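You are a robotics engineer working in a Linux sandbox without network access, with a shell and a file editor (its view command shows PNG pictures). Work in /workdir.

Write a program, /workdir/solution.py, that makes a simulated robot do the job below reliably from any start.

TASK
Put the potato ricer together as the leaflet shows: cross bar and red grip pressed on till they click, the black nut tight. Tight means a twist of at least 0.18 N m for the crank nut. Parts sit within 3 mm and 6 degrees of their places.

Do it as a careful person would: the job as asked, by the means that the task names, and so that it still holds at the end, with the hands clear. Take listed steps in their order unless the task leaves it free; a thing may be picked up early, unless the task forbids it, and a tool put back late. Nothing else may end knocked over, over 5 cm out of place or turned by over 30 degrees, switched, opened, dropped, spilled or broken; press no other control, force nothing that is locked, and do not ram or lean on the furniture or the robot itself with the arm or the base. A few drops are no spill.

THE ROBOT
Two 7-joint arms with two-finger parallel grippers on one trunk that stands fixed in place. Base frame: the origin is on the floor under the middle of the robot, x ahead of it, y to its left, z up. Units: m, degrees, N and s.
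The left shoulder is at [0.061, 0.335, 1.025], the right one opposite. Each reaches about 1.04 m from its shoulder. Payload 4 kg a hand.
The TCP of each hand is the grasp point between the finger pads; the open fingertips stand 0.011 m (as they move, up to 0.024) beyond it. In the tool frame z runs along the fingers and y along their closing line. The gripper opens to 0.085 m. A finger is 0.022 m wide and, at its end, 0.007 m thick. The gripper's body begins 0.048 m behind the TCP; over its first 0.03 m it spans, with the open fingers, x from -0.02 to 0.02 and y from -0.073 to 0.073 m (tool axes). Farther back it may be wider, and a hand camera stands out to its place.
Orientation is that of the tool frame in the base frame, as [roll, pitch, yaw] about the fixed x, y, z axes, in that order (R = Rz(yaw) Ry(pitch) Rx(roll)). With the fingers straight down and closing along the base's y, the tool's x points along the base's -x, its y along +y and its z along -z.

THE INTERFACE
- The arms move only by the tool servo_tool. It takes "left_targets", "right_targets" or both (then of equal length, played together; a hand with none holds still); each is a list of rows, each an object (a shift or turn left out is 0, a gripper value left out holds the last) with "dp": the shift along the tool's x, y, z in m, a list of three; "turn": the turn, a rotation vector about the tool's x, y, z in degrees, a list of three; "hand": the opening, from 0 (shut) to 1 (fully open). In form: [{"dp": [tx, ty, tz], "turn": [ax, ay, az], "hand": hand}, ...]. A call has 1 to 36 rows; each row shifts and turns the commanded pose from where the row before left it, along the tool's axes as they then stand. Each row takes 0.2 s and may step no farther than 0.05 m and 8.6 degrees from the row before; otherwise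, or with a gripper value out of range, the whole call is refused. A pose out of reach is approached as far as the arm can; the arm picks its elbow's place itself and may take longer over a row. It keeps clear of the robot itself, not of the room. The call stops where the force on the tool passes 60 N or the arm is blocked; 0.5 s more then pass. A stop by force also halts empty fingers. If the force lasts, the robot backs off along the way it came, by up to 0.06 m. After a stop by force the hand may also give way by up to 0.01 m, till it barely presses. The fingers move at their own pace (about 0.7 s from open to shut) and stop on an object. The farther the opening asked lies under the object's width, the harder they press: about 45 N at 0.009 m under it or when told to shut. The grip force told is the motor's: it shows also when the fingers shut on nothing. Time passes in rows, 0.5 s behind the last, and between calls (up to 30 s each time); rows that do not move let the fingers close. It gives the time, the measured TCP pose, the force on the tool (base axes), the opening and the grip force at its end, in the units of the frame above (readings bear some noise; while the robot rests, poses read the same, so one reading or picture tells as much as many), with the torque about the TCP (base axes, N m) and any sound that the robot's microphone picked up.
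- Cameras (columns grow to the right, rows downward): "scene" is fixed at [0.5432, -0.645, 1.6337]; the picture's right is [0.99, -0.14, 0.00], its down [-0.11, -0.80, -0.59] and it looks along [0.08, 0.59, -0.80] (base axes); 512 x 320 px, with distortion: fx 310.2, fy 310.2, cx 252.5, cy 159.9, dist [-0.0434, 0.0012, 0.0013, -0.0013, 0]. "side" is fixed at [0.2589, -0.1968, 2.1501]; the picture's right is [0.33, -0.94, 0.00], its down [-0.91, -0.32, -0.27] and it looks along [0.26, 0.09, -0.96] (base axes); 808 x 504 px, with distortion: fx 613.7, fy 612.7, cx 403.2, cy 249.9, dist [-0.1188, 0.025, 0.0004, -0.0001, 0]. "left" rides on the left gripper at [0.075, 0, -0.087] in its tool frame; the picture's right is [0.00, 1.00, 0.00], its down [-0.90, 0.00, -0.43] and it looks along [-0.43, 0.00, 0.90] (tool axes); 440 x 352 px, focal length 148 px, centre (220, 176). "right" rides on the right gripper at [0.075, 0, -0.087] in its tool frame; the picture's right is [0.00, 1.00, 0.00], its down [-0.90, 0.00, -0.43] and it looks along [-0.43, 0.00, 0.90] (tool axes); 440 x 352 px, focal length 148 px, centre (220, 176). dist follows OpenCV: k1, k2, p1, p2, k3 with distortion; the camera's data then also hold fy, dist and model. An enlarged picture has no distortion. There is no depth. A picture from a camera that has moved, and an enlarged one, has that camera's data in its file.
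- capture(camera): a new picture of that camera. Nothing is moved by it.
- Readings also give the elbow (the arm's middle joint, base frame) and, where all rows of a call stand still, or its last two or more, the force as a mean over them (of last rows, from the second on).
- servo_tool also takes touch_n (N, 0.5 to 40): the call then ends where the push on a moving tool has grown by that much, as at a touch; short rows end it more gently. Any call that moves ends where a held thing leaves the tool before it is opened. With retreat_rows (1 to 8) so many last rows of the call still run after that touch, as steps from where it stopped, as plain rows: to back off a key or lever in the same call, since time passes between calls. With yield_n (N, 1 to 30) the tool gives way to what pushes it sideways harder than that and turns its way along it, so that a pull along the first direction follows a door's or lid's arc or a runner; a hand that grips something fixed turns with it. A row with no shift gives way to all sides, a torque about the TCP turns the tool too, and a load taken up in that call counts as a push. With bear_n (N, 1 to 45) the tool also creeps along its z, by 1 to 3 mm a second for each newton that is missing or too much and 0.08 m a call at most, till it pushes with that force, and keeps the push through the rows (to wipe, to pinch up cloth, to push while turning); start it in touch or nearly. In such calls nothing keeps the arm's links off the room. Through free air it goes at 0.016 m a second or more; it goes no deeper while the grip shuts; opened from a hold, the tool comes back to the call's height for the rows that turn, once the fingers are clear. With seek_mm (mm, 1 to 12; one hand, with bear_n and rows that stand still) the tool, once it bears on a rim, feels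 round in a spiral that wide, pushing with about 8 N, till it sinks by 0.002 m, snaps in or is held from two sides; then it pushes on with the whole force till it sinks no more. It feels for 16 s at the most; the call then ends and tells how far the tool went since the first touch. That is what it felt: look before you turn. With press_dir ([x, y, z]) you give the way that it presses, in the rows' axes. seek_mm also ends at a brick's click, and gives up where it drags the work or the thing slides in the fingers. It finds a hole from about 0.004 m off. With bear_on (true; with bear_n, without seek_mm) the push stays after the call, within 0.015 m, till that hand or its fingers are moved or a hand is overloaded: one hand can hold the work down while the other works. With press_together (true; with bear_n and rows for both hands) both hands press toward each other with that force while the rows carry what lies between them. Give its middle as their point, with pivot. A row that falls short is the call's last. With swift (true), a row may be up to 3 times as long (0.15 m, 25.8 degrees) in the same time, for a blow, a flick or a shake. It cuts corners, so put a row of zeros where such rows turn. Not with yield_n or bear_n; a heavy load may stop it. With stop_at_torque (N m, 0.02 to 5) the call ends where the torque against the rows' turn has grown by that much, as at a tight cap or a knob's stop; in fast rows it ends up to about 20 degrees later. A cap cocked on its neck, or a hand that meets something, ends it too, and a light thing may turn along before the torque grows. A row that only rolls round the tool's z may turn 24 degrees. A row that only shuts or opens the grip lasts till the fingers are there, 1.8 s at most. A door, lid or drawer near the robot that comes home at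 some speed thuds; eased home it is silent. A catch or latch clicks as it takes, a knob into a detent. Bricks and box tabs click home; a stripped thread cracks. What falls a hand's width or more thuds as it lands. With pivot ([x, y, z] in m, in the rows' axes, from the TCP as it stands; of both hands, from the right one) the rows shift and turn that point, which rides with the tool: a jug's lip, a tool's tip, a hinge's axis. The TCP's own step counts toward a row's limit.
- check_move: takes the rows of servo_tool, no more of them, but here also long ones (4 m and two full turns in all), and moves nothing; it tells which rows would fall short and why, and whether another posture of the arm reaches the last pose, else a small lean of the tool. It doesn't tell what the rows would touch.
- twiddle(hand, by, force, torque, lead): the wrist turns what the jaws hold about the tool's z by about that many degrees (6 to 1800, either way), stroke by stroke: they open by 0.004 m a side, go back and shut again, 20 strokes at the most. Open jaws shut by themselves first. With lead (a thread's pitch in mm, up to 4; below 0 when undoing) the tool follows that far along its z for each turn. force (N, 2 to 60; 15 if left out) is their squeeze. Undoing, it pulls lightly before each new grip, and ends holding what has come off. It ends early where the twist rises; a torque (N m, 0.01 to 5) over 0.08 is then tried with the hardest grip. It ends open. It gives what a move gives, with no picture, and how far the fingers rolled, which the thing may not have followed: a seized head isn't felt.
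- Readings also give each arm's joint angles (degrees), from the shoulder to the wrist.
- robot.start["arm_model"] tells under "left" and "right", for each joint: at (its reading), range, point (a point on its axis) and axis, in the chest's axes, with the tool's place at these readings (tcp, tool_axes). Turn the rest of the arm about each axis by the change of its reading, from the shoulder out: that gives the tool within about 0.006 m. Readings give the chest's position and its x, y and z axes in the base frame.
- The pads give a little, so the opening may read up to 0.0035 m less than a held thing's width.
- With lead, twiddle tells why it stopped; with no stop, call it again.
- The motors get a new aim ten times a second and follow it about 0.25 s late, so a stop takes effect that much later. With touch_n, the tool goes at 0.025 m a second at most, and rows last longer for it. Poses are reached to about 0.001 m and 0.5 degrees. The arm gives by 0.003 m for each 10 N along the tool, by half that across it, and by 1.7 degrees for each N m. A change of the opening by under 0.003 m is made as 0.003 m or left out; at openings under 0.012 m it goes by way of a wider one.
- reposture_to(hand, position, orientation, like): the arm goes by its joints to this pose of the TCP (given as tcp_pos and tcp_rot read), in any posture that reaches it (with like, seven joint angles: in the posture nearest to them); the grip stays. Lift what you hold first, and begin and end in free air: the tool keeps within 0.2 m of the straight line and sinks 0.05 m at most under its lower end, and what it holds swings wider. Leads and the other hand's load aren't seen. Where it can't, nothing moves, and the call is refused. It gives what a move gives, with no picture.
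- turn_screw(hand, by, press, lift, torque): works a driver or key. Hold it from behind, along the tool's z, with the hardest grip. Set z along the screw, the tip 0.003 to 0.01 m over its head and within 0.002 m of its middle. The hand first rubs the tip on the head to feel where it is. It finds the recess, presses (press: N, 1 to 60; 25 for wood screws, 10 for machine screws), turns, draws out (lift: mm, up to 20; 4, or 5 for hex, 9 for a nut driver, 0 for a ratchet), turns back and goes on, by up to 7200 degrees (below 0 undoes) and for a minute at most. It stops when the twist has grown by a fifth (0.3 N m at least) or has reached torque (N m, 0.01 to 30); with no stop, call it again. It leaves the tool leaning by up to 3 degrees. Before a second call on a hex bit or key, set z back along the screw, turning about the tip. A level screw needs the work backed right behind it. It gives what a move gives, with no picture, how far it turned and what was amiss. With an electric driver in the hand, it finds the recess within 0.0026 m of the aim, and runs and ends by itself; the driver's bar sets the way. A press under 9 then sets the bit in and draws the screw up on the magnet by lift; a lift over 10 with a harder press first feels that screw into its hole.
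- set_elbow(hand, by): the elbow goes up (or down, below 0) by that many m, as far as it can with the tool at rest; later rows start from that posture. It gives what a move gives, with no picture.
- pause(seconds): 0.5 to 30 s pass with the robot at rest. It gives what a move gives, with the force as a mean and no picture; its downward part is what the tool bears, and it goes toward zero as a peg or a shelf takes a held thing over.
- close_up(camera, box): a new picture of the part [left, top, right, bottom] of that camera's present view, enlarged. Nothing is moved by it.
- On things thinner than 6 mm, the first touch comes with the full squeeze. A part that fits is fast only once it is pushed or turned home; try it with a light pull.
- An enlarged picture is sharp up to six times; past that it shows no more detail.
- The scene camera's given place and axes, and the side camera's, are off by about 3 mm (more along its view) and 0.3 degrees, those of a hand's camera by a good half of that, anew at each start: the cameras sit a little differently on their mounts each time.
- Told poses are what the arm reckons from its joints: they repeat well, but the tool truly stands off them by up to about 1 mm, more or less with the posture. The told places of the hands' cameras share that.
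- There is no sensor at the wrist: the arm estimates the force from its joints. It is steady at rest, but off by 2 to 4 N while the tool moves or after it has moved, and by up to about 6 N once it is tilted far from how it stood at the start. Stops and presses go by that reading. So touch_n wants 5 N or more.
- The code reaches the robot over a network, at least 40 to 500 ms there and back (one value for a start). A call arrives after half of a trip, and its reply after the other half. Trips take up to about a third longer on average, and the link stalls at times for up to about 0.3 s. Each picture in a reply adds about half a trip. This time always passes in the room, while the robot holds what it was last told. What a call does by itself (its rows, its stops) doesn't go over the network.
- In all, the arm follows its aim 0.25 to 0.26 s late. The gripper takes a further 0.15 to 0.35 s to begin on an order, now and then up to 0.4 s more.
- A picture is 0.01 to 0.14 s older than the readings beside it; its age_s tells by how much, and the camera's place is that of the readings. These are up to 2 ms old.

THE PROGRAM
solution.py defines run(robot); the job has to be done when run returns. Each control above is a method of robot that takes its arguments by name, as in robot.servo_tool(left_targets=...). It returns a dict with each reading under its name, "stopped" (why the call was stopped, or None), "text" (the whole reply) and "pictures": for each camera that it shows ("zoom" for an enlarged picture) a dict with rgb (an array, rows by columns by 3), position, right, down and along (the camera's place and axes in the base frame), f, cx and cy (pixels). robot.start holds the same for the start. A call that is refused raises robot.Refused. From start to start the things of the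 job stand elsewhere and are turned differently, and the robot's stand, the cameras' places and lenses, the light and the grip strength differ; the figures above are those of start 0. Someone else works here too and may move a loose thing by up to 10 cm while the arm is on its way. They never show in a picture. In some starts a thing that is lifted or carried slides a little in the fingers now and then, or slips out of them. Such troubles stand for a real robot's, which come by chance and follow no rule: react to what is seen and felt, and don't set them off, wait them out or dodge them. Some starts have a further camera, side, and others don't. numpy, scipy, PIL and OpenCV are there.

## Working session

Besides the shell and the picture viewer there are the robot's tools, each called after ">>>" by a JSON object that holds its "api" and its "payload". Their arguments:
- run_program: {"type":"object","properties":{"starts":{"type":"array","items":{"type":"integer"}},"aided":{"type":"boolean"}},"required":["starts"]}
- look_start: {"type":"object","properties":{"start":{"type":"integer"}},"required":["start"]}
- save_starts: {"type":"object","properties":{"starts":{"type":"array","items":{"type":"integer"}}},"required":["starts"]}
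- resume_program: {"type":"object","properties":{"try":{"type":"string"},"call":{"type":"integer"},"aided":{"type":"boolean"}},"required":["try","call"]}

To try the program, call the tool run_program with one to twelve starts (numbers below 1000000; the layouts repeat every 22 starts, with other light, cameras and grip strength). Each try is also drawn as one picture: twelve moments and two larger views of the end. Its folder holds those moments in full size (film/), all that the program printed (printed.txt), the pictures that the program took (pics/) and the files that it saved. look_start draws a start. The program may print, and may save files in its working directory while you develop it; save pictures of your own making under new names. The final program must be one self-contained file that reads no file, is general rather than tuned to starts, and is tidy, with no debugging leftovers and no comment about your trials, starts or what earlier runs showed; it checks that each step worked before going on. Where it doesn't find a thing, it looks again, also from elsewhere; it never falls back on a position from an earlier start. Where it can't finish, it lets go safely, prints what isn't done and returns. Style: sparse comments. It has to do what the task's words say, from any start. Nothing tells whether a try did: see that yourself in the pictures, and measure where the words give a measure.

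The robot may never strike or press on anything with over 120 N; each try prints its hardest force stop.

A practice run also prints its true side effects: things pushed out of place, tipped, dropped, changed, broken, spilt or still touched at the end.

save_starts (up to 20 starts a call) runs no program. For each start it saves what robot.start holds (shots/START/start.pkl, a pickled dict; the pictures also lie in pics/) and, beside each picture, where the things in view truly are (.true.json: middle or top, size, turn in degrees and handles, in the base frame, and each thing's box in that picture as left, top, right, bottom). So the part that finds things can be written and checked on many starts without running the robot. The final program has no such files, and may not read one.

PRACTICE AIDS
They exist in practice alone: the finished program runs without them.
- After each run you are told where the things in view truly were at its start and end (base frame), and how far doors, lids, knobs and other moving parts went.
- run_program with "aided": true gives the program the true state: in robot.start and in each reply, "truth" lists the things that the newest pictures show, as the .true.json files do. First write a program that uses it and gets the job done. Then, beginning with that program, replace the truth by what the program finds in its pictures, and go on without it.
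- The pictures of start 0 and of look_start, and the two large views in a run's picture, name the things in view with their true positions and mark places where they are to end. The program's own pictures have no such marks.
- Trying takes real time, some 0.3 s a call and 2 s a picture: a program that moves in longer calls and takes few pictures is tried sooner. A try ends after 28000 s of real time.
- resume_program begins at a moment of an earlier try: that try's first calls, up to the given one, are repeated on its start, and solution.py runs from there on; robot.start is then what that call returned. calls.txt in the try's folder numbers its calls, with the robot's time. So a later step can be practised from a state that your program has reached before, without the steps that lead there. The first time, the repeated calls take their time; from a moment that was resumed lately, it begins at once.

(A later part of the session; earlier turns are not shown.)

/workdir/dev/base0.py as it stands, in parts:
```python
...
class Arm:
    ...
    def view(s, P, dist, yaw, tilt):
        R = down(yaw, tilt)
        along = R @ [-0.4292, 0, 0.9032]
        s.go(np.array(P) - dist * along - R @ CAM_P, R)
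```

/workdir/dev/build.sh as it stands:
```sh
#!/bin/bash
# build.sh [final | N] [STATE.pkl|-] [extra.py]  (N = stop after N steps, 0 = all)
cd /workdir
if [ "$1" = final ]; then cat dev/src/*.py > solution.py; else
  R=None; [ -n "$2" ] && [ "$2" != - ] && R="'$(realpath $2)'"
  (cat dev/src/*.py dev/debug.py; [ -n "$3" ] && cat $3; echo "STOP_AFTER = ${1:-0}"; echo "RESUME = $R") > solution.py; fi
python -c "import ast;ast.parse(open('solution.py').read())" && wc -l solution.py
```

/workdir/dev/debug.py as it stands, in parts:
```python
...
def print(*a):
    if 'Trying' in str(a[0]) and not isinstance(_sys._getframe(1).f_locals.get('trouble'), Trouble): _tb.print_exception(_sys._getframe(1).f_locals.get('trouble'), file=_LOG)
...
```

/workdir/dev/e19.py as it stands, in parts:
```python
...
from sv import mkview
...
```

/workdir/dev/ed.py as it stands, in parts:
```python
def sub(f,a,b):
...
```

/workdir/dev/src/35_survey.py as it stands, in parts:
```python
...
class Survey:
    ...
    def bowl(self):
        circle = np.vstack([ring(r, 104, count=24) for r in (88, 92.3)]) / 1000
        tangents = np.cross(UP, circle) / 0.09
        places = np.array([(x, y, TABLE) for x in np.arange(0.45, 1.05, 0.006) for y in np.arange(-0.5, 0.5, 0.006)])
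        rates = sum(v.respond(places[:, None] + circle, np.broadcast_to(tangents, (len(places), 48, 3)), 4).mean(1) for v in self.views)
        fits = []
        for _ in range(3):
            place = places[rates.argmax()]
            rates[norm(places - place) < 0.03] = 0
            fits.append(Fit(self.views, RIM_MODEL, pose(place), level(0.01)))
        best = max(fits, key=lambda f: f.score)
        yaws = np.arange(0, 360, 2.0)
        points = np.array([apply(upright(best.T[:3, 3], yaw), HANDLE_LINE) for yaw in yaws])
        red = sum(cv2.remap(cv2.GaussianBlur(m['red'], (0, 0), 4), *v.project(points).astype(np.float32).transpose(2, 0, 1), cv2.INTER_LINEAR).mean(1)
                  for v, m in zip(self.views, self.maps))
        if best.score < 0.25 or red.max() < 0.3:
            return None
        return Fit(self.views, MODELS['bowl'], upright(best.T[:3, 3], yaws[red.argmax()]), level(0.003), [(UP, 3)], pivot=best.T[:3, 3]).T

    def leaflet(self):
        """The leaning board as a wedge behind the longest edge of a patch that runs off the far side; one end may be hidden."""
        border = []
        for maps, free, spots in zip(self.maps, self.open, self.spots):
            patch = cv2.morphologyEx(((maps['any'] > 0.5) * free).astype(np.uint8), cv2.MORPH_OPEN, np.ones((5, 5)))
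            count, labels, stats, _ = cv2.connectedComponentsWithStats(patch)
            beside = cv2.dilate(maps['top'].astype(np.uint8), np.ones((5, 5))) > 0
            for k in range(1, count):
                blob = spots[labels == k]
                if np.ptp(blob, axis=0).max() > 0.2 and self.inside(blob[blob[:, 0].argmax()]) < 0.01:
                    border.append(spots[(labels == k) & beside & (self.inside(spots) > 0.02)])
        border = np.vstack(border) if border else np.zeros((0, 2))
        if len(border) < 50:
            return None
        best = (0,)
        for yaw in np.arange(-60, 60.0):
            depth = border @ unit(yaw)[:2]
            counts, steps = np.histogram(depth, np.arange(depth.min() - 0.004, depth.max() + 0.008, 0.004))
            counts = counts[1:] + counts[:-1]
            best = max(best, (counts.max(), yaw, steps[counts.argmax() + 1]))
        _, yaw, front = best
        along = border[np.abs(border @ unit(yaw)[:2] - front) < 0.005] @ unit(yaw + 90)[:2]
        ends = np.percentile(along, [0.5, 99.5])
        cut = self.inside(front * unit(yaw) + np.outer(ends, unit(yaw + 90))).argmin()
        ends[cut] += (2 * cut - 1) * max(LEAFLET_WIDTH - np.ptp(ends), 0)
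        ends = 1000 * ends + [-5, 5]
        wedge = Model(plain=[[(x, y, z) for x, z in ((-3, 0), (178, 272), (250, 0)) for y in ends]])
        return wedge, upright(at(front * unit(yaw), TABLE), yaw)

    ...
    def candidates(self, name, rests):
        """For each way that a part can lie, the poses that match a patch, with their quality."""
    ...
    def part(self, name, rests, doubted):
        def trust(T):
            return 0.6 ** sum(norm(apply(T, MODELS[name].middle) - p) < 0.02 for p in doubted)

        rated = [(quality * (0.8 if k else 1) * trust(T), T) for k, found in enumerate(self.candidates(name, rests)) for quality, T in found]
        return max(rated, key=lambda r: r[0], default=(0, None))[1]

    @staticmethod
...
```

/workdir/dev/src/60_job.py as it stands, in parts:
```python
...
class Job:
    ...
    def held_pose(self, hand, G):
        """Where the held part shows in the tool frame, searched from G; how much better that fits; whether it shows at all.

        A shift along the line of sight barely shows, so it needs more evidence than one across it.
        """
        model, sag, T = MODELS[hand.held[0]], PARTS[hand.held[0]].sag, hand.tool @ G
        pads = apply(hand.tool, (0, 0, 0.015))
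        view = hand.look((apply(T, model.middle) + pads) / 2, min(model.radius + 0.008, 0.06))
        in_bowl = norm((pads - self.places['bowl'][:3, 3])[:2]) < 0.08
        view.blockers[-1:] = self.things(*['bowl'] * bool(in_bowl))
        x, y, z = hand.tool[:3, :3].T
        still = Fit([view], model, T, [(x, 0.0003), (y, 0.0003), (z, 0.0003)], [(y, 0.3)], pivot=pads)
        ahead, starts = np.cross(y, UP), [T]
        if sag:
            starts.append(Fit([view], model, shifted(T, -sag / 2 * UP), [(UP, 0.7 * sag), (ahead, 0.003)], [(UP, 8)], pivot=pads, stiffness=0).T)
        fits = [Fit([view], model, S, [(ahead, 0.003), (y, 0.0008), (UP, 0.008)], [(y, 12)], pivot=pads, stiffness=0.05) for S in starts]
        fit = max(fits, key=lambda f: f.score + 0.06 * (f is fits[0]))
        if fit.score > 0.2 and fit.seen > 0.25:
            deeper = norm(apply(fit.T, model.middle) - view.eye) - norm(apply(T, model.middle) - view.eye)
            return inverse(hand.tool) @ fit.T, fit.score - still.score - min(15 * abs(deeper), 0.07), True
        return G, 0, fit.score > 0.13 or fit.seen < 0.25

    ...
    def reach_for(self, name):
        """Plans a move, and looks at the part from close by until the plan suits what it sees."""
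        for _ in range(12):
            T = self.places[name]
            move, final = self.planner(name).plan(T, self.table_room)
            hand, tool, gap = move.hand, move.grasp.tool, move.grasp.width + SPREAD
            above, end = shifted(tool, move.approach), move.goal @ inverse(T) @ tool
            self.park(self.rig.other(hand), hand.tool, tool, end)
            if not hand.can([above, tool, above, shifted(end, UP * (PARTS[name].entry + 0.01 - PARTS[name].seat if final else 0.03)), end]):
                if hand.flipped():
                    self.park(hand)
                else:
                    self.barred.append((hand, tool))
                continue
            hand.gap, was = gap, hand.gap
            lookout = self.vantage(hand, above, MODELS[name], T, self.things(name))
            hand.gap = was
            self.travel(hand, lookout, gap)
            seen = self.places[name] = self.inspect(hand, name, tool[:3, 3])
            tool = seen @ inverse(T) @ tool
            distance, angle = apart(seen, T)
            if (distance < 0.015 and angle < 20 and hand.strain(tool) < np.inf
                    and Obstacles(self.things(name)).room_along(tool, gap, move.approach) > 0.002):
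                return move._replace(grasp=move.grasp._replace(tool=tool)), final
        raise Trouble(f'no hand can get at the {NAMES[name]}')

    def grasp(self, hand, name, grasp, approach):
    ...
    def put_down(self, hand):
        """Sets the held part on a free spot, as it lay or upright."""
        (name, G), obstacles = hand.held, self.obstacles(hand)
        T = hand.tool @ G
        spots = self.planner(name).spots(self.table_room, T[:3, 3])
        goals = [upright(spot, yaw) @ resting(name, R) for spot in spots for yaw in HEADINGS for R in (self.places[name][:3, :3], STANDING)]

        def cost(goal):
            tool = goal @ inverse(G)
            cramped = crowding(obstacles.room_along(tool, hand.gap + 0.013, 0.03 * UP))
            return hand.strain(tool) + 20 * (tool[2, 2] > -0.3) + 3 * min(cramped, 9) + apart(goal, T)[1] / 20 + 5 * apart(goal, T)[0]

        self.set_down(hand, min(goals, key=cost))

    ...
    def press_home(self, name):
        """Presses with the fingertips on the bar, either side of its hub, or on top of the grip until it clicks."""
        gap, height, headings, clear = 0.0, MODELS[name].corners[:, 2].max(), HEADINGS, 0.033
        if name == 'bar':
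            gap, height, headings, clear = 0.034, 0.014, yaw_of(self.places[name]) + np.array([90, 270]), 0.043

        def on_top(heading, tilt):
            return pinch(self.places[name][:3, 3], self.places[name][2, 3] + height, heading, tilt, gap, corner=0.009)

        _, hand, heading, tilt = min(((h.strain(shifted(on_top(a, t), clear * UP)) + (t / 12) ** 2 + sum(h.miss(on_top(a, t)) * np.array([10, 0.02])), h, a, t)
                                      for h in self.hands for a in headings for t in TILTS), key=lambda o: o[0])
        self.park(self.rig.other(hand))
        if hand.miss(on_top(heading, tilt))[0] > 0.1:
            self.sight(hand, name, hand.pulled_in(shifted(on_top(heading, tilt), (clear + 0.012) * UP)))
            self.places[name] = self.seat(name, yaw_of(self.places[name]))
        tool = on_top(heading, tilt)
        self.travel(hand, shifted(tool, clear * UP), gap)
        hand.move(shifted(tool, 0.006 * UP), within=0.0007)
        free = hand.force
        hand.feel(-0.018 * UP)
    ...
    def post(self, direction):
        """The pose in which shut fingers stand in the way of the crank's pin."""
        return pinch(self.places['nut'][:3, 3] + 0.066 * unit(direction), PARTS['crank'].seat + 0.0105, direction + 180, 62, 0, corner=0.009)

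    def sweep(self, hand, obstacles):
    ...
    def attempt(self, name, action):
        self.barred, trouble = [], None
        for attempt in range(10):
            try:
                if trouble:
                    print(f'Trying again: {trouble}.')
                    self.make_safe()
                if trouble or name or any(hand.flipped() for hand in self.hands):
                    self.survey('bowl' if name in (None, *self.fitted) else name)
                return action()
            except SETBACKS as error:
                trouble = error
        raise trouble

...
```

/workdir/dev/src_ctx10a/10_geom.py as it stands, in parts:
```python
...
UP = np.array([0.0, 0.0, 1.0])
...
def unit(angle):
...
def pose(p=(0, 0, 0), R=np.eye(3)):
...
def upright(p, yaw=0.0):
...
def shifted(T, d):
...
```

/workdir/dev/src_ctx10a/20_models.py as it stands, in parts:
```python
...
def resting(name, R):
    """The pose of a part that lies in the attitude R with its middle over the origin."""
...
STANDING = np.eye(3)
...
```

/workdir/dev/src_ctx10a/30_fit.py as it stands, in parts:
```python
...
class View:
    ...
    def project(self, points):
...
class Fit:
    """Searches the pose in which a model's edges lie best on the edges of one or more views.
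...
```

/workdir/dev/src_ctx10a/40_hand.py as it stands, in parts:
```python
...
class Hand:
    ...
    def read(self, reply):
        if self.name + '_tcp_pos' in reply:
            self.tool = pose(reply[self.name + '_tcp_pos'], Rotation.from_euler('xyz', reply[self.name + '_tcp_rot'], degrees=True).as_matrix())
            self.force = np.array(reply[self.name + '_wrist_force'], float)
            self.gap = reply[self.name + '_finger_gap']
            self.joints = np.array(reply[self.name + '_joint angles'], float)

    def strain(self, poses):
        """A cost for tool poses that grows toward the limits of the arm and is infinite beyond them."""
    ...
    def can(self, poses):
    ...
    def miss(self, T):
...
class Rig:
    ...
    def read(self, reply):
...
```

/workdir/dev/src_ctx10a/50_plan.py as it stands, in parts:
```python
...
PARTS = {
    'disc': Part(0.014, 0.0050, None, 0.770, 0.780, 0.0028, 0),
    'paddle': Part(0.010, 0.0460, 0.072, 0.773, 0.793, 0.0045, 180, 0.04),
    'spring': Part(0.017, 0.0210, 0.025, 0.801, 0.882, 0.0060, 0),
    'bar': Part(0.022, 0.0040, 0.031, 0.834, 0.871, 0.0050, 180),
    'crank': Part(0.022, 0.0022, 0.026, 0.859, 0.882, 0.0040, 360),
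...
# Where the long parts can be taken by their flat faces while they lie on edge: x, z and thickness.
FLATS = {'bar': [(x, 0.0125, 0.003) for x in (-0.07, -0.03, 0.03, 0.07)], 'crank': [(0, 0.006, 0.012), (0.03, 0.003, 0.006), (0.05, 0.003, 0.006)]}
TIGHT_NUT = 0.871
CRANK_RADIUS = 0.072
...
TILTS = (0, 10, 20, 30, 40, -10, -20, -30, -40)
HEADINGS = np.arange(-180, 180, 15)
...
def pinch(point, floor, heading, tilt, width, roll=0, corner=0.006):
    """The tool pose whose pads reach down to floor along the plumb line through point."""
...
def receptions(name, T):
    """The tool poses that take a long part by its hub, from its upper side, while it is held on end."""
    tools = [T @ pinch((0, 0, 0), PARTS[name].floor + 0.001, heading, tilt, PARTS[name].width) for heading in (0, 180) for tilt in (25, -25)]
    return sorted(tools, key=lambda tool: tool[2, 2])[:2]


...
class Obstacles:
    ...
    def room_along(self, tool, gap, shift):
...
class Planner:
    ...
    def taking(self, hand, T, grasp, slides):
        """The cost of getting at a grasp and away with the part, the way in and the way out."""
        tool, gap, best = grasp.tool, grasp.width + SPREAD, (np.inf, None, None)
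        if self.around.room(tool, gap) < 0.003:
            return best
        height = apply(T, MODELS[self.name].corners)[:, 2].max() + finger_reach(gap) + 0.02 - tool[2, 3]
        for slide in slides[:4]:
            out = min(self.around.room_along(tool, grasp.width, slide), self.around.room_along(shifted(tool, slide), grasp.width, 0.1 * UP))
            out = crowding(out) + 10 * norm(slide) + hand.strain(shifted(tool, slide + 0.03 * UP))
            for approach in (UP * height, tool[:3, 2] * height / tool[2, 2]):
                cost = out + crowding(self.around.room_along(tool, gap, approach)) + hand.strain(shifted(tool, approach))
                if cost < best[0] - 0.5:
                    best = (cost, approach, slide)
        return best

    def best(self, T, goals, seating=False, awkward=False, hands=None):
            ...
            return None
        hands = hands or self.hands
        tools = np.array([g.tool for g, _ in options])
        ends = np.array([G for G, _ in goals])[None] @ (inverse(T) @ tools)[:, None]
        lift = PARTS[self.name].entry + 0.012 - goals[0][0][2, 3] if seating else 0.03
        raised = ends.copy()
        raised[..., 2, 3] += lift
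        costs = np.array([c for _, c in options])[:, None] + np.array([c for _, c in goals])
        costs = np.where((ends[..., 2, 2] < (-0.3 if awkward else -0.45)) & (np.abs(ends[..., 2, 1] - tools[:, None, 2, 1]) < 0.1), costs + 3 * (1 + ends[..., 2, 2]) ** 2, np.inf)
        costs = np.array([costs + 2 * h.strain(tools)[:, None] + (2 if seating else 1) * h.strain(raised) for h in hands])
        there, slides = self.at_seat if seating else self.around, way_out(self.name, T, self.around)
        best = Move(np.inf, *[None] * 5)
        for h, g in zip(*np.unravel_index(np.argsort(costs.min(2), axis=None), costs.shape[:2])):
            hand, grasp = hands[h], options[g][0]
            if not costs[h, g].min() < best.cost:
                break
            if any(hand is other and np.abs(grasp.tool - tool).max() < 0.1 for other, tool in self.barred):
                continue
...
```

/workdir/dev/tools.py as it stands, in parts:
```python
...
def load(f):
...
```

```bash
cd /workdir/dev; cp -r src src_ctx10b; cat > e_tmp.py <<'EOF'
from ed import *
sub(S, """        red = sum(cv2.remap(cv2.GaussianBlur(m['red'], (0, 0), 4), *v.project(points).astype(np.float32).transpose(2, 0, 1), cv2.INTER_LINEAR).mean(1)
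                  for v, m in zip(self.views, self.maps))
""", """        pixels = [view.project(points).astype(np.float32).transpose(2, 0, 1) for view in self.views]
        red = sum(cv2.remap(cv2.GaussianBlur(m['red'], (0, 0), 4), *uv, cv2.INTER_LINEAR).mean(1) for uv, m in zip(pixels, self.maps))
""")
sub(S, """        rated = [(quality * (0.8 if k else 1) * trust(T), T) for k, found in enumerate(self.candidates(name, rests)) for quality, T in found]
""", """        rated = [(quality * (0.8 if k else 1) * trust(T), T)
                 for k, found in enumerate(self.candidates(name, rests)) for quality, T in found]
""")
sub(S, "            count, labels, stats, _ = cv2.connectedComponentsWithStats(patch)\n", "            count, labels = cv2.connectedComponents(patch)\n")
sub(H, """            self.tool = pose(reply[self.name + '_tcp_pos'], Rotation.from_euler('xyz', reply[self.name + '_tcp_rot'], degrees=True).as_matrix())
""", """            attitude = Rotation.from_euler('xyz', reply[self.name + '_tcp_rot'], degrees=True)
            self.tool = pose(reply[self.name + '_tcp_pos'], attitude.as_matrix())
""")
sub(P, """(-0.07, -0.03, 0.03, 0.07)], 'crank': [""", """(-0.07, -0.03, 0.03, 0.07)],
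         'crank': [""")
sub(P, """    tools = [T @ pinch((0, 0, 0), PARTS[name].floor + 0.001, heading, tilt, PARTS[name].width) for heading in (0, 180) for tilt in (25, -25)]
""", """    part = PARTS[name]
    tools = [T @ pinch((0, 0, 0), part.floor + 0.001, heading, tilt, part.width) for heading in (0, 180) for tilt in (25, -25)]
""")
sub(P, """            out = min(self.around.room_along(tool, grasp.width, slide), self.around.room_along(shifted(tool, slide), grasp.width, 0.1 * UP))
""", """            out = min(self.around.room_along(tool, grasp.width, slide),
                      self.around.room_along(shifted(tool, slide), grasp.width, 0.1 * UP))
""")
sub(P, """        costs = np.where((ends[..., 2, 2] < (-0.3 if awkward else -0.45)) & (np.abs(ends[..., 2, 1] - tools[:, None, 2, 1]) < 0.1), costs + 3 * (1 + ends[..., 2, 2]) ** 2, np.inf)
""", """        downward, rolled = -ends[..., 2, 2], np.abs(ends[..., 2, 1] - tools[:, None, 2, 1])
        costs = np.where((downward > (0.3 if awkward else 0.45)) & (rolled < 0.1), costs + 3 * (1 - downward) ** 2, np.inf)
""")
sub(J, """            starts.append(Fit([view], model, shifted(T, -sag / 2 * UP), [(UP, 0.7 * sag), (ahead, 0.003)], [(UP, 8)], pivot=pads, stiffness=0).T)
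""", """            lower = shifted(T, -sag / 2 * UP)
            starts.append(Fit([view], model, lower, [(UP, 0.7 * sag), (ahead, 0.003)], [(UP, 8)], pivot=pads, stiffness=0).T)
""")
sub(J, """            if not hand.can([above, tool, above, shifted(end, UP * (PARTS[name].entry + 0.01 - PARTS[name].seat if final else 0.03)), end]):
""", """            lift = PARTS[name].entry + 0.01 - PARTS[name].seat if final else 0.03
            if not hand.can([above, tool, above, shifted(end, lift * UP), end]):
""")
sub(J, """        goals = [upright(spot, yaw) @ resting(name, R) for spot in spots for yaw in HEADINGS for R in (self.places[name][:3, :3], STANDING)]
""", """        rests = [resting(name, R) for R in (self.places[name][:3, :3], STANDING)]
        goals = [upright(spot, yaw) @ rest for spot in spots for yaw in HEADINGS for rest in rests]
""")
sub(J, """        _, hand, heading, tilt = min(((h.strain(shifted(on_top(a, t), clear * UP)) + (t / 12) ** 2 + sum(h.miss(on_top(a, t)) * np.array([10, 0.02])), h, a, t)
                                      for h in self.hands for a in headings for t in TILTS), key=lambda o: o[0])
""", """        def cost(hand, heading, tilt):
            distance, angle = hand.miss(on_top(heading, tilt))
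            return hand.strain(shifted(on_top(heading, tilt), clear * UP)) + (tilt / 12) ** 2 + 10 * distance + 0.02 * angle

        hand, heading, tilt = min(itertools.product(self.hands, headings, TILTS), key=lambda option: cost(*option))
""")
sub(J, """        return pinch(self.places['nut'][:3, 3] + 0.066 * unit(direction), PARTS['crank'].seat + 0.0105, direction + 180, 62, 0, corner=0.009)
""", """        spot = self.places['nut'][:3, 3] + 0.066 * unit(direction)
        return pinch(spot, PARTS['crank'].seat + 0.0105, direction + 180, 62, 0, corner=0.009)
""")
sub(J, """        for attempt in range(10):
            try:
                if trouble:""", """        for _ in range(10):
            try:
                if trouble:""")
EOF
python e_tmp.py; diff -r src_ctx10b src | grep -c '^[<>]'; python e19.py 2>&1 | head -3 | cut -c1-100; time python kin.py 0 4 9 16 2>&1 | tail -12 | cut -c1-260
```

```text
45
start220 10/93/-30/14 10/93/-30/14 10/93/-30/13 10/93/-30/14 *11/93/-31/12 10/93/-30/13 10/93/-30/14
start222 11/92/-39/4 11/92/-39/4 11/92/-39/4 11/92/-39/4 11/92/-39/4 11/92/-39/4 11/92/-39/4 11/92/-
start233 -4/91/-21/23 -4/91/-21/23 -4/91/-21/23 -4/91/-21/23 -4/91/-21/23 -4/91/-21/23 -4/91/-21/23 
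 0 |di r10:1 |pa r10:0 |sp r10:0 |ba l10:8s r10:1 Pr-20/10:0.4 |cr l20:2 |nu r10:0 [r0 200] |gr l40:17 l-20:7 l10:0 Pl-30/10:0.1 |bo || room 14 disc L0.730 t481 cpu7
 4 |di r10:1 |pa r10:0 |sp r10:0 |ba r20:1 Pr-0/10:0.2 |cr l10:0 |nu r10:0 [r0 180] |gr r65:26 r-20:7 r-0:0 Pr30/-0:0.1 |bo || room 3 grip L0.731 t470 cpu10
 9 |di l10:1 |pa r20:0 |sp l10:0 |ba l10:1 Pl2/-0:0.2 |cr l10:0 |nu r20:0 [l0 210] |gr l40:7 l-0:0 Pl-30/-0:0.0 |bo || room 14 paddle L0.699 t435 cpu4
16 |di r-0:0 |pa r10:0 |sp r-0:0 |ba l10:9s l20:1 Pl-5/10:0.1 |cr l10:1 |nu l45:9 l10:0 [r0 210] |gr l-20:9 l10:0 Pl-45/-0:0.0 |bo || room 13 nut L0.709 t484 cpu7
real	0m29.313s
user	0m28.736s
sys	0m0.748s
```

```bash
cd /workdir; dev/build.sh final; cp solution.py dev/final_v2.py; md5sum solution.py
```

```text
2037 solution.py
16261fdad4070889dc49904ef1bd8c60  solution.py
```

>>> {"api": "run_program", "payload": {"starts": [104,105,106,107]}}

```text
start 104: the program ran to its end; ended at 642 s after 473 calls; force stops 0; side effects: none; picture: runs/069_start104/film.png
truly, at the start (base frame, m): ricer bowl middle [0.625, -0.005, 0.792], turned -95.0 degrees; sieve disc middle [0.602, -0.375, 0.751], turned 1.0 degrees; pressing paddle middle [0.772, -0.337, 0.794], turned -46.0 degrees; coil spring middle [0.581, -0.195, 0.76], turned 61.0 degrees; crank arm middle [0.72, 0.395, 0.754], turned 71.0 degrees; cross bar middle [0.624, 0.098, 0.752], turned -80.0 degrees; crank nut middle [0.776, -0.012, 0.749], turned -127.0 degrees; crank grip middle [0.721, 0.216, 0.753], turned 18.0 degrees
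truly, at the end (base frame, m): ricer bowl middle [0.622, -0.007, 0.792], turned -96.0 degrees; sieve disc middle [0.625, -0.057, 0.781], turned 29.0 degrees; pressing paddle middle [0.625, -0.057, 0.827], turned -96.0 degrees; coil spring middle [0.625, -0.057, 0.822], turned -16.0 degrees; crank arm middle [0.621, -0.091, 0.872], turned -96.0 degrees; cross bar middle [0.625, -0.058, 0.845], turned 84.0 degrees; crank nut middle [0.625, -0.058, 0.88], turned 39.0 degrees; crank grip middle [0.617, -0.127, 0.884], turned -135.0 degrees
The potato ricer is put together.

start 105: the program ran to its end; ended at 812 s after 476 calls; force stops 0; side effects: none; picture: runs/069_start105/film.png
truly, at the start (base frame, m): ricer bowl middle [0.679, 0.122, 0.792], turned -97.0 degrees; sieve disc middle [0.629, -0.142, 0.751], turned -125.0 degrees; pressing paddle middle [0.575, -0.317, 0.794], turned -81.0 degrees; coil spring middle [0.803, -0.308, 0.76], turned 118.0 degrees; crank arm middle [0.522, 0.307, 0.754], turned 88.0 degrees; cross bar middle [0.66, 0.262, 0.752], turned -50.0 degrees; crank nut middle [0.504, -0.069, 0.749], turned 108.0 degrees; crank grip middle [0.644, 0.421, 0.753], turned 132.0 degrees
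truly, at the end (base frame, m): ricer bowl middle [0.678, 0.124, 0.792], turned -97.0 degrees; sieve disc middle [0.681, 0.075, 0.781], turned -106.0 degrees; pressing paddle middle [0.681, 0.074, 0.827], turned 83.0 degrees; coil spring middle [0.681, 0.074, 0.822], turned -108.0 degrees; crank arm middle [0.677, 0.04, 0.872], turned -97.0 degrees; cross bar middle [0.68, 0.074, 0.845], turned -97.0 degrees; crank nut middle [0.681, 0.073, 0.88], turned 67.0 degrees; crank grip middle [0.672, 0.004, 0.883], turned 88.0 degrees
The potato ricer is put together.

start 106: the program ran to its end; ended at 625 s after 450 calls; force stops 0; side effects: none; picture: runs/069_start106/film.png
truly, at the start (base frame, m): ricer bowl middle [0.71, 0.097, 0.792], turned -110.0 degrees; sieve disc middle [0.565, -0.185, 0.751], turned 89.0 degrees; pressing paddle middle [0.834, -0.19, 0.794], turned 102.0 degrees; coil spring middle [0.728, -0.189, 0.76], turned 64.0 degrees; crank arm middle [0.698, 0.37, 0.754], turned 71.0 degrees; cross bar middle [0.606, 0.389, 0.752], turned -105.0 degrees; crank nut middle [0.682, -0.337, 0.749], turned -80.0 degrees; crank grip middle [0.522, 0.186, 0.753], turned -134.0 degrees
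truly, at the end (base frame, m): ricer bowl middle [0.706, 0.097, 0.792], turned -110.0 degrees; sieve disc middle [0.697, 0.048, 0.781], turned 107.0 degrees; pressing paddle middle [0.698, 0.047, 0.827], turned 69.0 degrees; coil spring middle [0.697, 0.046, 0.822], turned -8.0 degrees; crank arm middle [0.686, 0.015, 0.872], turned -111.0 degrees; cross bar middle [0.697, 0.047, 0.845], turned 70.0 degrees; crank nut middle [0.697, 0.046, 0.88], turned 88.0 degrees; crank grip middle [0.673, -0.019, 0.883], turned 118.0 degrees
The potato ricer is put together.

start 107: the program ran to its end; ended at 691 s after 512 calls; force stops 0; side effects: none; picture: runs/069_start107/film.png
truly, at the start (base frame, m): ricer bowl middle [0.687, 0.068, 0.792], turned -92.0 degrees; sieve disc middle [0.551, -0.187, 0.751], turned 166.0 degrees; pressing paddle middle [0.833, -0.223, 0.794], turned 178.0 degrees; coil spring middle [0.714, -0.26, 0.76], turned -112.0 degrees; crank arm middle [0.644, 0.304, 0.754], turned -160.0 degrees; cross bar middle [0.544, 0.12, 0.752], turned 84.0 degrees; crank nut middle [0.717, -0.189, 0.749], turned -164.0 degrees; crank grip middle [0.552, 0.337, 0.753], turned -38.0 degrees
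truly, at the end (base frame, m): ricer bowl middle [0.685, 0.066, 0.792], turned -93.0 degrees; sieve disc middle [0.691, 0.016, 0.781], turned 178.0 degrees; pressing paddle middle [0.692, 0.015, 0.827], turned -93.0 degrees; coil spring middle [0.691, 0.015, 0.822], turned 34.0 degrees; crank arm middle [0.689, -0.019, 0.872], turned -94.0 degrees; cross bar middle [0.691, 0.015, 0.845], turned 87.0 degrees; crank nut middle [0.691, 0.014, 0.88], turned 133.0 degrees; crank grip middle [0.687, -0.055, 0.883], turned 24.0 degrees
Trying again: the red grip is not where it was.
The potato ricer is put together.
```

```bash
cd /workdir; md5sum solution.py dev/final_v2.py
```

```text
16261fdad4070889dc49904ef1bd8c60  solution.py
16261fdad4070889dc49904ef1bd8c60  dev/final_v2.py
```

View /workdir/runs/069_start107/film.png

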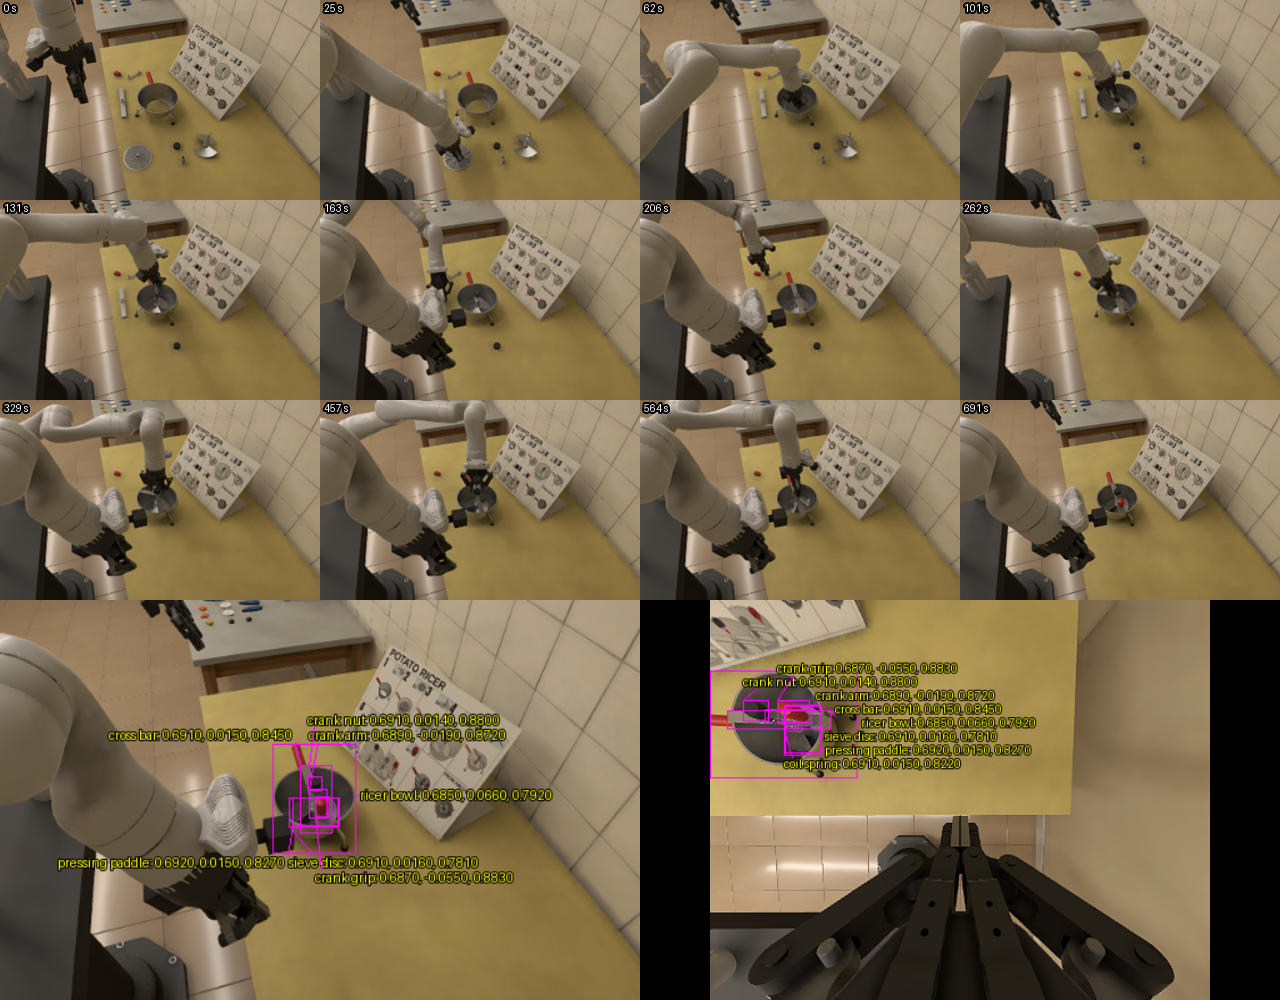

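>>> {"api": "run_program", "payload": {"starts": [108,109,110,111]}}

```text
start 108: the program ran to its end; ended at 677 s after 476 calls; force stops 0; side effects: none; picture: runs/070_start108/film.png
truly, at the start (base frame, m): ricer bowl middle [0.653, 0.041, 0.792], turned -84.0 degrees; sieve disc middle [0.548, -0.207, 0.751], turned 107.0 degrees; pressing paddle middle [0.725, -0.308, 0.794], turned -161.0 degrees; coil spring middle [0.5, 0.021, 0.76], turned -180.0 degrees; crank arm middle [0.744, 0.406, 0.754], turned -177.0 degrees; cross bar middle [0.814, 0.269, 0.752], turned -92.0 degrees; crank nut middle [0.618, -0.362, 0.749], turned 151.0 degrees; crank grip middle [0.733, 0.294, 0.753], turned 179.0 degrees
truly, at the end (base frame, m): ricer bowl middle [0.652, 0.038, 0.792], turned -85.0 degrees; sieve disc middle [0.665, -0.01, 0.781], turned 122.0 degrees; pressing paddle middle [0.665, -0.011, 0.827], turned -85.0 degrees; coil spring middle [0.665, -0.01, 0.822], turned -84.0 degrees; crank arm middle [0.668, -0.045, 0.872], turned -86.0 degrees; cross bar middle [0.665, -0.011, 0.845], turned -85.0 degrees; crank nut middle [0.665, -0.012, 0.88], turned 98.0 degrees; crank grip middle [0.67, -0.081, 0.883], turned -76.0 degrees
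The potato ricer is put together.

start 109: the program ran to its end; ended at 606 s after 444 calls; force stops 0; side effects: none; picture: runs/070_start109/film.png
truly, at the start (base frame, m): ricer bowl middle [0.641, -0.081, 0.792], turned -97.0 degrees; sieve disc middle [0.558, -0.352, 0.751], turned 165.0 degrees; pressing paddle middle [0.748, -0.352, 0.794], turned 12.0 degrees; coil spring middle [0.565, -0.482, 0.76], turned -76.0 degrees; crank arm middle [0.601, 0.14, 0.754], turned 90.0 degrees; cross bar middle [0.718, 0.319, 0.752], turned -92.0 degrees; crank nut middle [0.733, -0.48, 0.749], turned -14.0 degrees; crank grip middle [0.727, 0.115, 0.753], turned -76.0 degrees
truly, at the end (base frame, m): ricer bowl middle [0.636, -0.086, 0.792], turned -99.0 degrees; sieve disc middle [0.636, -0.135, 0.781], turned -179.0 degrees; pressing paddle middle [0.636, -0.136, 0.828], turned -100.0 degrees; coil spring middle [0.636, -0.136, 0.822], turned -108.0 degrees; crank arm middle [0.63, -0.17, 0.872], turned -99.0 degrees; cross bar middle [0.636, -0.136, 0.845], turned 81.0 degrees; crank nut middle [0.636, -0.137, 0.88], turned 107.0 degrees; crank grip middle [0.625, -0.206, 0.883], turned 105.0 degrees
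The potato ricer is put together.

start 110: the program ran to its end; ended at 701 s after 442 calls; force stops 0; side effects: none; picture: runs/070_start110/film.png
truly, at the start (base frame, m): ricer bowl middle [0.708, -0.015, 0.792], turned -110.0 degrees; sieve disc middle [0.586, -0.351, 0.751], turned -89.0 degrees; pressing paddle middle [0.76, -0.286, 0.794], turned -72.0 degrees; coil spring middle [0.763, -0.391, 0.76], turned 9.0 degrees; crank arm middle [0.67, 0.269, 0.754], turned 75.0 degrees; cross bar middle [0.66, 0.058, 0.752], turned -92.0 degrees; crank nut middle [0.527, -0.137, 0.749], turned 153.0 degrees; crank grip middle [0.884, 0.233, 0.753], turned 33.0 degrees
truly, at the end (base frame, m): ricer bowl middle [0.707, -0.015, 0.792], turned -111.0 degrees; sieve disc middle [0.698, -0.064, 0.781], turned -75.0 degrees; pressing paddle middle [0.697, -0.065, 0.827], turned -110.0 degrees; coil spring middle [0.698, -0.065, 0.822], turned -55.0 degrees; crank arm middle [0.686, -0.097, 0.872], turned -110.0 degrees; cross bar middle [0.697, -0.065, 0.845], turned 69.0 degrees; crank nut middle [0.697, -0.066, 0.88], turned -86.0 degrees; crank grip middle [0.673, -0.131, 0.883], turned -17.0 degrees
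The potato ricer is put together.

start 111: the program ran to its end; ended at 1225 s after 805 calls; force stops 0; side effects: ricer grip on the floor; picture: runs/070_start111/film.png
truly, at the start (base frame, m): ricer bowl middle [0.647, 0.119, 0.792], turned -95.0 degrees; sieve disc middle [0.606, -0.132, 0.751], turned -82.0 degrees; pressing paddle middle [0.715, -0.304, 0.794], turned -151.0 degrees; coil spring middle [0.519, -0.306, 0.76], turned -29.0 degrees; crank arm middle [0.685, 0.495, 0.754], turned 4.0 degrees; cross bar middle [0.554, 0.299, 0.752], turned -84.0 degrees; crank nut middle [0.754, -0.18, 0.749], turned 11.0 degrees; crank grip middle [0.87, 0.322, 0.753], turned -24.0 degrees
truly, at the end (base frame, m): ricer bowl middle [0.645, 0.121, 0.792], turned -96.0 degrees; sieve disc middle [0.648, 0.071, 0.781], turned -45.0 degrees; pressing paddle middle [0.648, 0.071, 0.827], turned 113.0 degrees; coil spring middle [0.648, 0.071, 0.821], turned 121.0 degrees; crank arm middle [0.661, 0.04, 0.873], turned -67.0 degrees; cross bar middle [0.648, 0.071, 0.845], turned -95.0 degrees; crank nut middle [0.648, 0.071, 0.88], turned 179.0 degrees; crank grip middle [0.479, 0.083, 0.013], turned -156.0 degrees
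Trying again: the spring slipped out of the right hand.
Trying again: the crank arm slipped out of the left hand.
Trying again: the red grip slipped out of the left hand.
Trying again: the red grip slipped out of the left hand.
Trying again: the red grip is nowhere to be seen.
Trying again: the red grip is nowhere to be seen.
Trying again: the red grip is nowhere to be seen.
Trying again: the red grip is nowhere to be seen.
Trying again: the red grip is nowhere to be seen.
Trying again: the red grip is nowhere to be seen.
Trying again: the red grip is nowhere to be seen.
Gave up, since the red grip is nowhere to be seen. Not done: press on the red grip, turn the crank away from the handle.
```

```bash
cd /workdir; python - <<'EOF'
import glob,json,os
d='runs/070_start111'
print(open(d+'/calls.txt').read().splitlines()[0])
for f in sorted(glob.glob(d+'/pics/*_zoom.json')):
    j=json.load(open(f)); n=int(os.path.basename(f).split('_')[0])
    if 470<n<640: print(n,round(j['f']),[round(x,2) for x in j['position']],end=' | ')
EOF
echo; awk '$1>385 && $1<480' runs/070_start111/calls.txt | awk '{printf "%s:%s:%s ", $1,$2,substr($4,1,2)}'; ls runs/070_start111/film
```

```text
1 0.1 s check_move
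471 261 [0.55, -0.35, 1.19] | 472 889 [0.55, 0.35, 1.19] | 475 636 [0.86, 0.33, 0.93] | 476 889 [0.86, 0.33, 0.93] | 481 755 [0.86, 0.33, 0.88] | 484 756 [0.66, 0.46, 0.81] | 491 613 [0.65, 0.34, 0.92] | 492 889 [0.65, 0.34, 0.92] | 498 764 [0.68, 0.34, 0.88] | 503 261 [0.55, 0.35, 1.19] | 504 261 [0.55, 0.35, 1.19] | 505 261 [0.55, -0.35, 1.19] | 506 261 [0.55, -0.35, 1.19] | 507 890 [0.55, 0.35, 1.19] | 510 578 [0.73, 0.36, 0.9] | 511 889 [0.73, 0.36, 0.9] | 516 729 [0.74, 0.37, 0.85] | 519 732 [0.69, 0.34, 0.87] | 527 636 [0.61, 0.34, 0.93] | 528 889 [0.61, 0.34, 0.93] | 533 752 [0.61, 0.34, 0.88] | 536 753 [0.67, 0.46, 0.81] | 543 608 [0.67, 0.34, 0.92] | 544 889 [0.67, 0.34, 0.92] | 550 767 [0.7, 0.34, 0.88] | 556 261 [0.55, 0.35, 1.19] | 557 261 [0.55, 0.35, 1.19] | 558 261 [0.55, -0.35, 1.19] | 559 261 [0.55, -0.35, 1.19] | 561 261 [0.76, 0.36, 1.19] | 562 261 [0.76, 0.36, 1.19] | 565 261 [0.76, -0.36, 1.19] | 566 261 [0.76, -0.36, 1.19] | 569 261 [0.59, 0.1, 1.19] | 570 261 [0.59, 0.1, 1.19] | 573 261 [0.59, -0.1, 1.19] | 574 261 [0.59, -0.1, 1.19] | 577 261 [0.62, 0.56, 1.19] | 578 261 [0.62, 0.56, 1.19] | 582 261 [0.62, -0.56, 1.19] | 583 261 [0.62, -0.56, 1.19] | 586 261 [0.78, 0.14, 1.19] | 587 261 [0.78, 0.14, 1.19] | 590 261 [0.78, -0.14, 1.19] | 591 261 [0.78, -0.14, 1.19] | 593 261 [0.55, 0.35, 1.19] | 594 261 [0.55, 0.35, 1.19] | 595 261 [0.55, -0.35, 1.19] | 596 261 [0.55, -0.35, 1.19] | 598 261 [0.76, 0.36, 1.19] | 599 261 [0.76, 0.36, 1.19] | 603 261 [0.76, -0.36, 1.19] | 604 261 [0.76, -0.36, 1.19] | 607 261 [0.59, 0.1, 1.19] | 608 261 [0.59, 0.1, 1.19] | 613 261 [0.59, -0.1, 1.19] | 614 261 [0.59, -0.1, 1.19] | 618 261 [0.62, 0.56, 1.19] | 619 261 [0.62, 0.56, 1.19] | 622 261 [0.62, -0.56, 1.19] | 623 261 [0.62, -0.56, 1.19] | 626 261 [0.78, 0.14, 1.19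] | 627 261 [0.78, 0.14, 1.19] | 630 261 [0.78, -0.14, 1.19] | 631 261 [0.78, -0.14, 1.19] | 634 261 [0.55, 0.35, 1.19] | 635 261 [0.55, 0.35, 1.19] | 636 261 [0.55, -0.35, 1.19] | 637 261 [0.55, -0.35, 1.19] | 639 261 [0.76, 0.36, 1.19] | 
386:574.1:se 387:574.9:se 388:576.2:se 389:577.6:se 390:579.4:se 391:580.5:se 392:581.4:se 393:583.1:se 394:584.6:se 395:585.8:se 396:587.0:se 397:587.9:se 398:589.3:se 399:590.8:se 400:592.5:se 401:593.5:se 402:594.4:se 403:600.2:se 404:601.8:se 405:603.2:se 406:606.7:se 407:606.8:cl 408:607.2:cl 409:609.4:se 410:610.2:se 411:612.0:se 412:612.2:ch 413:614.1:se 414:616.4:se 415:617.6:se 416:618.6:se 417:620.0:se 418:621.5:se 419:621.6:cl 420:622.0:cl 421:624.9:se 422:625.0:cl 423:625.2:cl 424:625.5:cl 425:625.7:cl 426:626.7:cl 427:627.5:ch 428:630.2:se 429:630.4:cl 430:631.3:cl 431:632.3:se 432:635.1:se 433:636.0:se 434:637.4:se 435:637.6:cl 436:638.9:se 437:643.7:se 438:643.8:cl 439:645.0:se 440:646.5:se 441:647.8:se 442:648.6:se 443:648.8:ch 444:652.3:se 445:652.5:cl 446:653.1:cl 447:654.1:se 448:656.8:se 449:657.6:se 450:659.6:se 451:659.7:cl 452:661.0:se 453:663.9:se 454:665.9:se 455:667.7:se 456:667.9:cl 457:668.1:cl 458:668.3:cl 459:668.6:cl 460:669.6:cl 461:671.5:ch 462:675.0:se 463:675.1:cl 464:676.0:cl 465:677.2:se 466:680.2:se 467:681.8:se 468:683.8:se 469:684.0:cl 470:685.1:se 471:688.6:se 472:688.8:cl 473:689.9:se 474:691.5:se 475:692.8:se 476:693.6:se 477:694.0:ch 478:696.9:se 479:697.1:cl 00_0s.png
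01_39s.png
02_84s.png
03_140s.png
04_195s.png
05_294s.png
06_408s.png
07_564s.png
08_734s.png
09_909s.png
10_1063s.png
11_1225s.png
```

```bash
cd /workdir; python dev/mont.py 4 330 runs/070_start111/pics/{498,503,510,519,527,536,543,550,556,557,569,573}_zoom.png; awk '$1>=479 && $1<497' runs/070_start111/calls.txt | awk '{printf "%s:%s:%s ", $1,$2,substr($4,1,2)}'; cat runs/070_start111/pics/550_zoom.json
```

```text
479:697.1:cl 480:698.0:cl 481:699.0:se 482:701.8:se 483:702.7:se 484:704.1:se 485:704.3:cl 486:705.5:se 487:711.3:se 488:711.4:cl 489:712.8:se 490:714.3:se 491:715.6:se 492:717.2:se 493:717.3:ch 494:721.0:se 495:721.1:cl 496:721.8:cl {"position": [0.7001, 0.3395, 0.8816], "right": [0.0006, -1.0, 0.0018], "down": [-0.9643, -0.0001, 0.2649], "along": [-0.2649, -0.0018, -0.9643], "f": 767.4, "cx": 227.2, "cy": 36.2, "age_s": 0.095}
```

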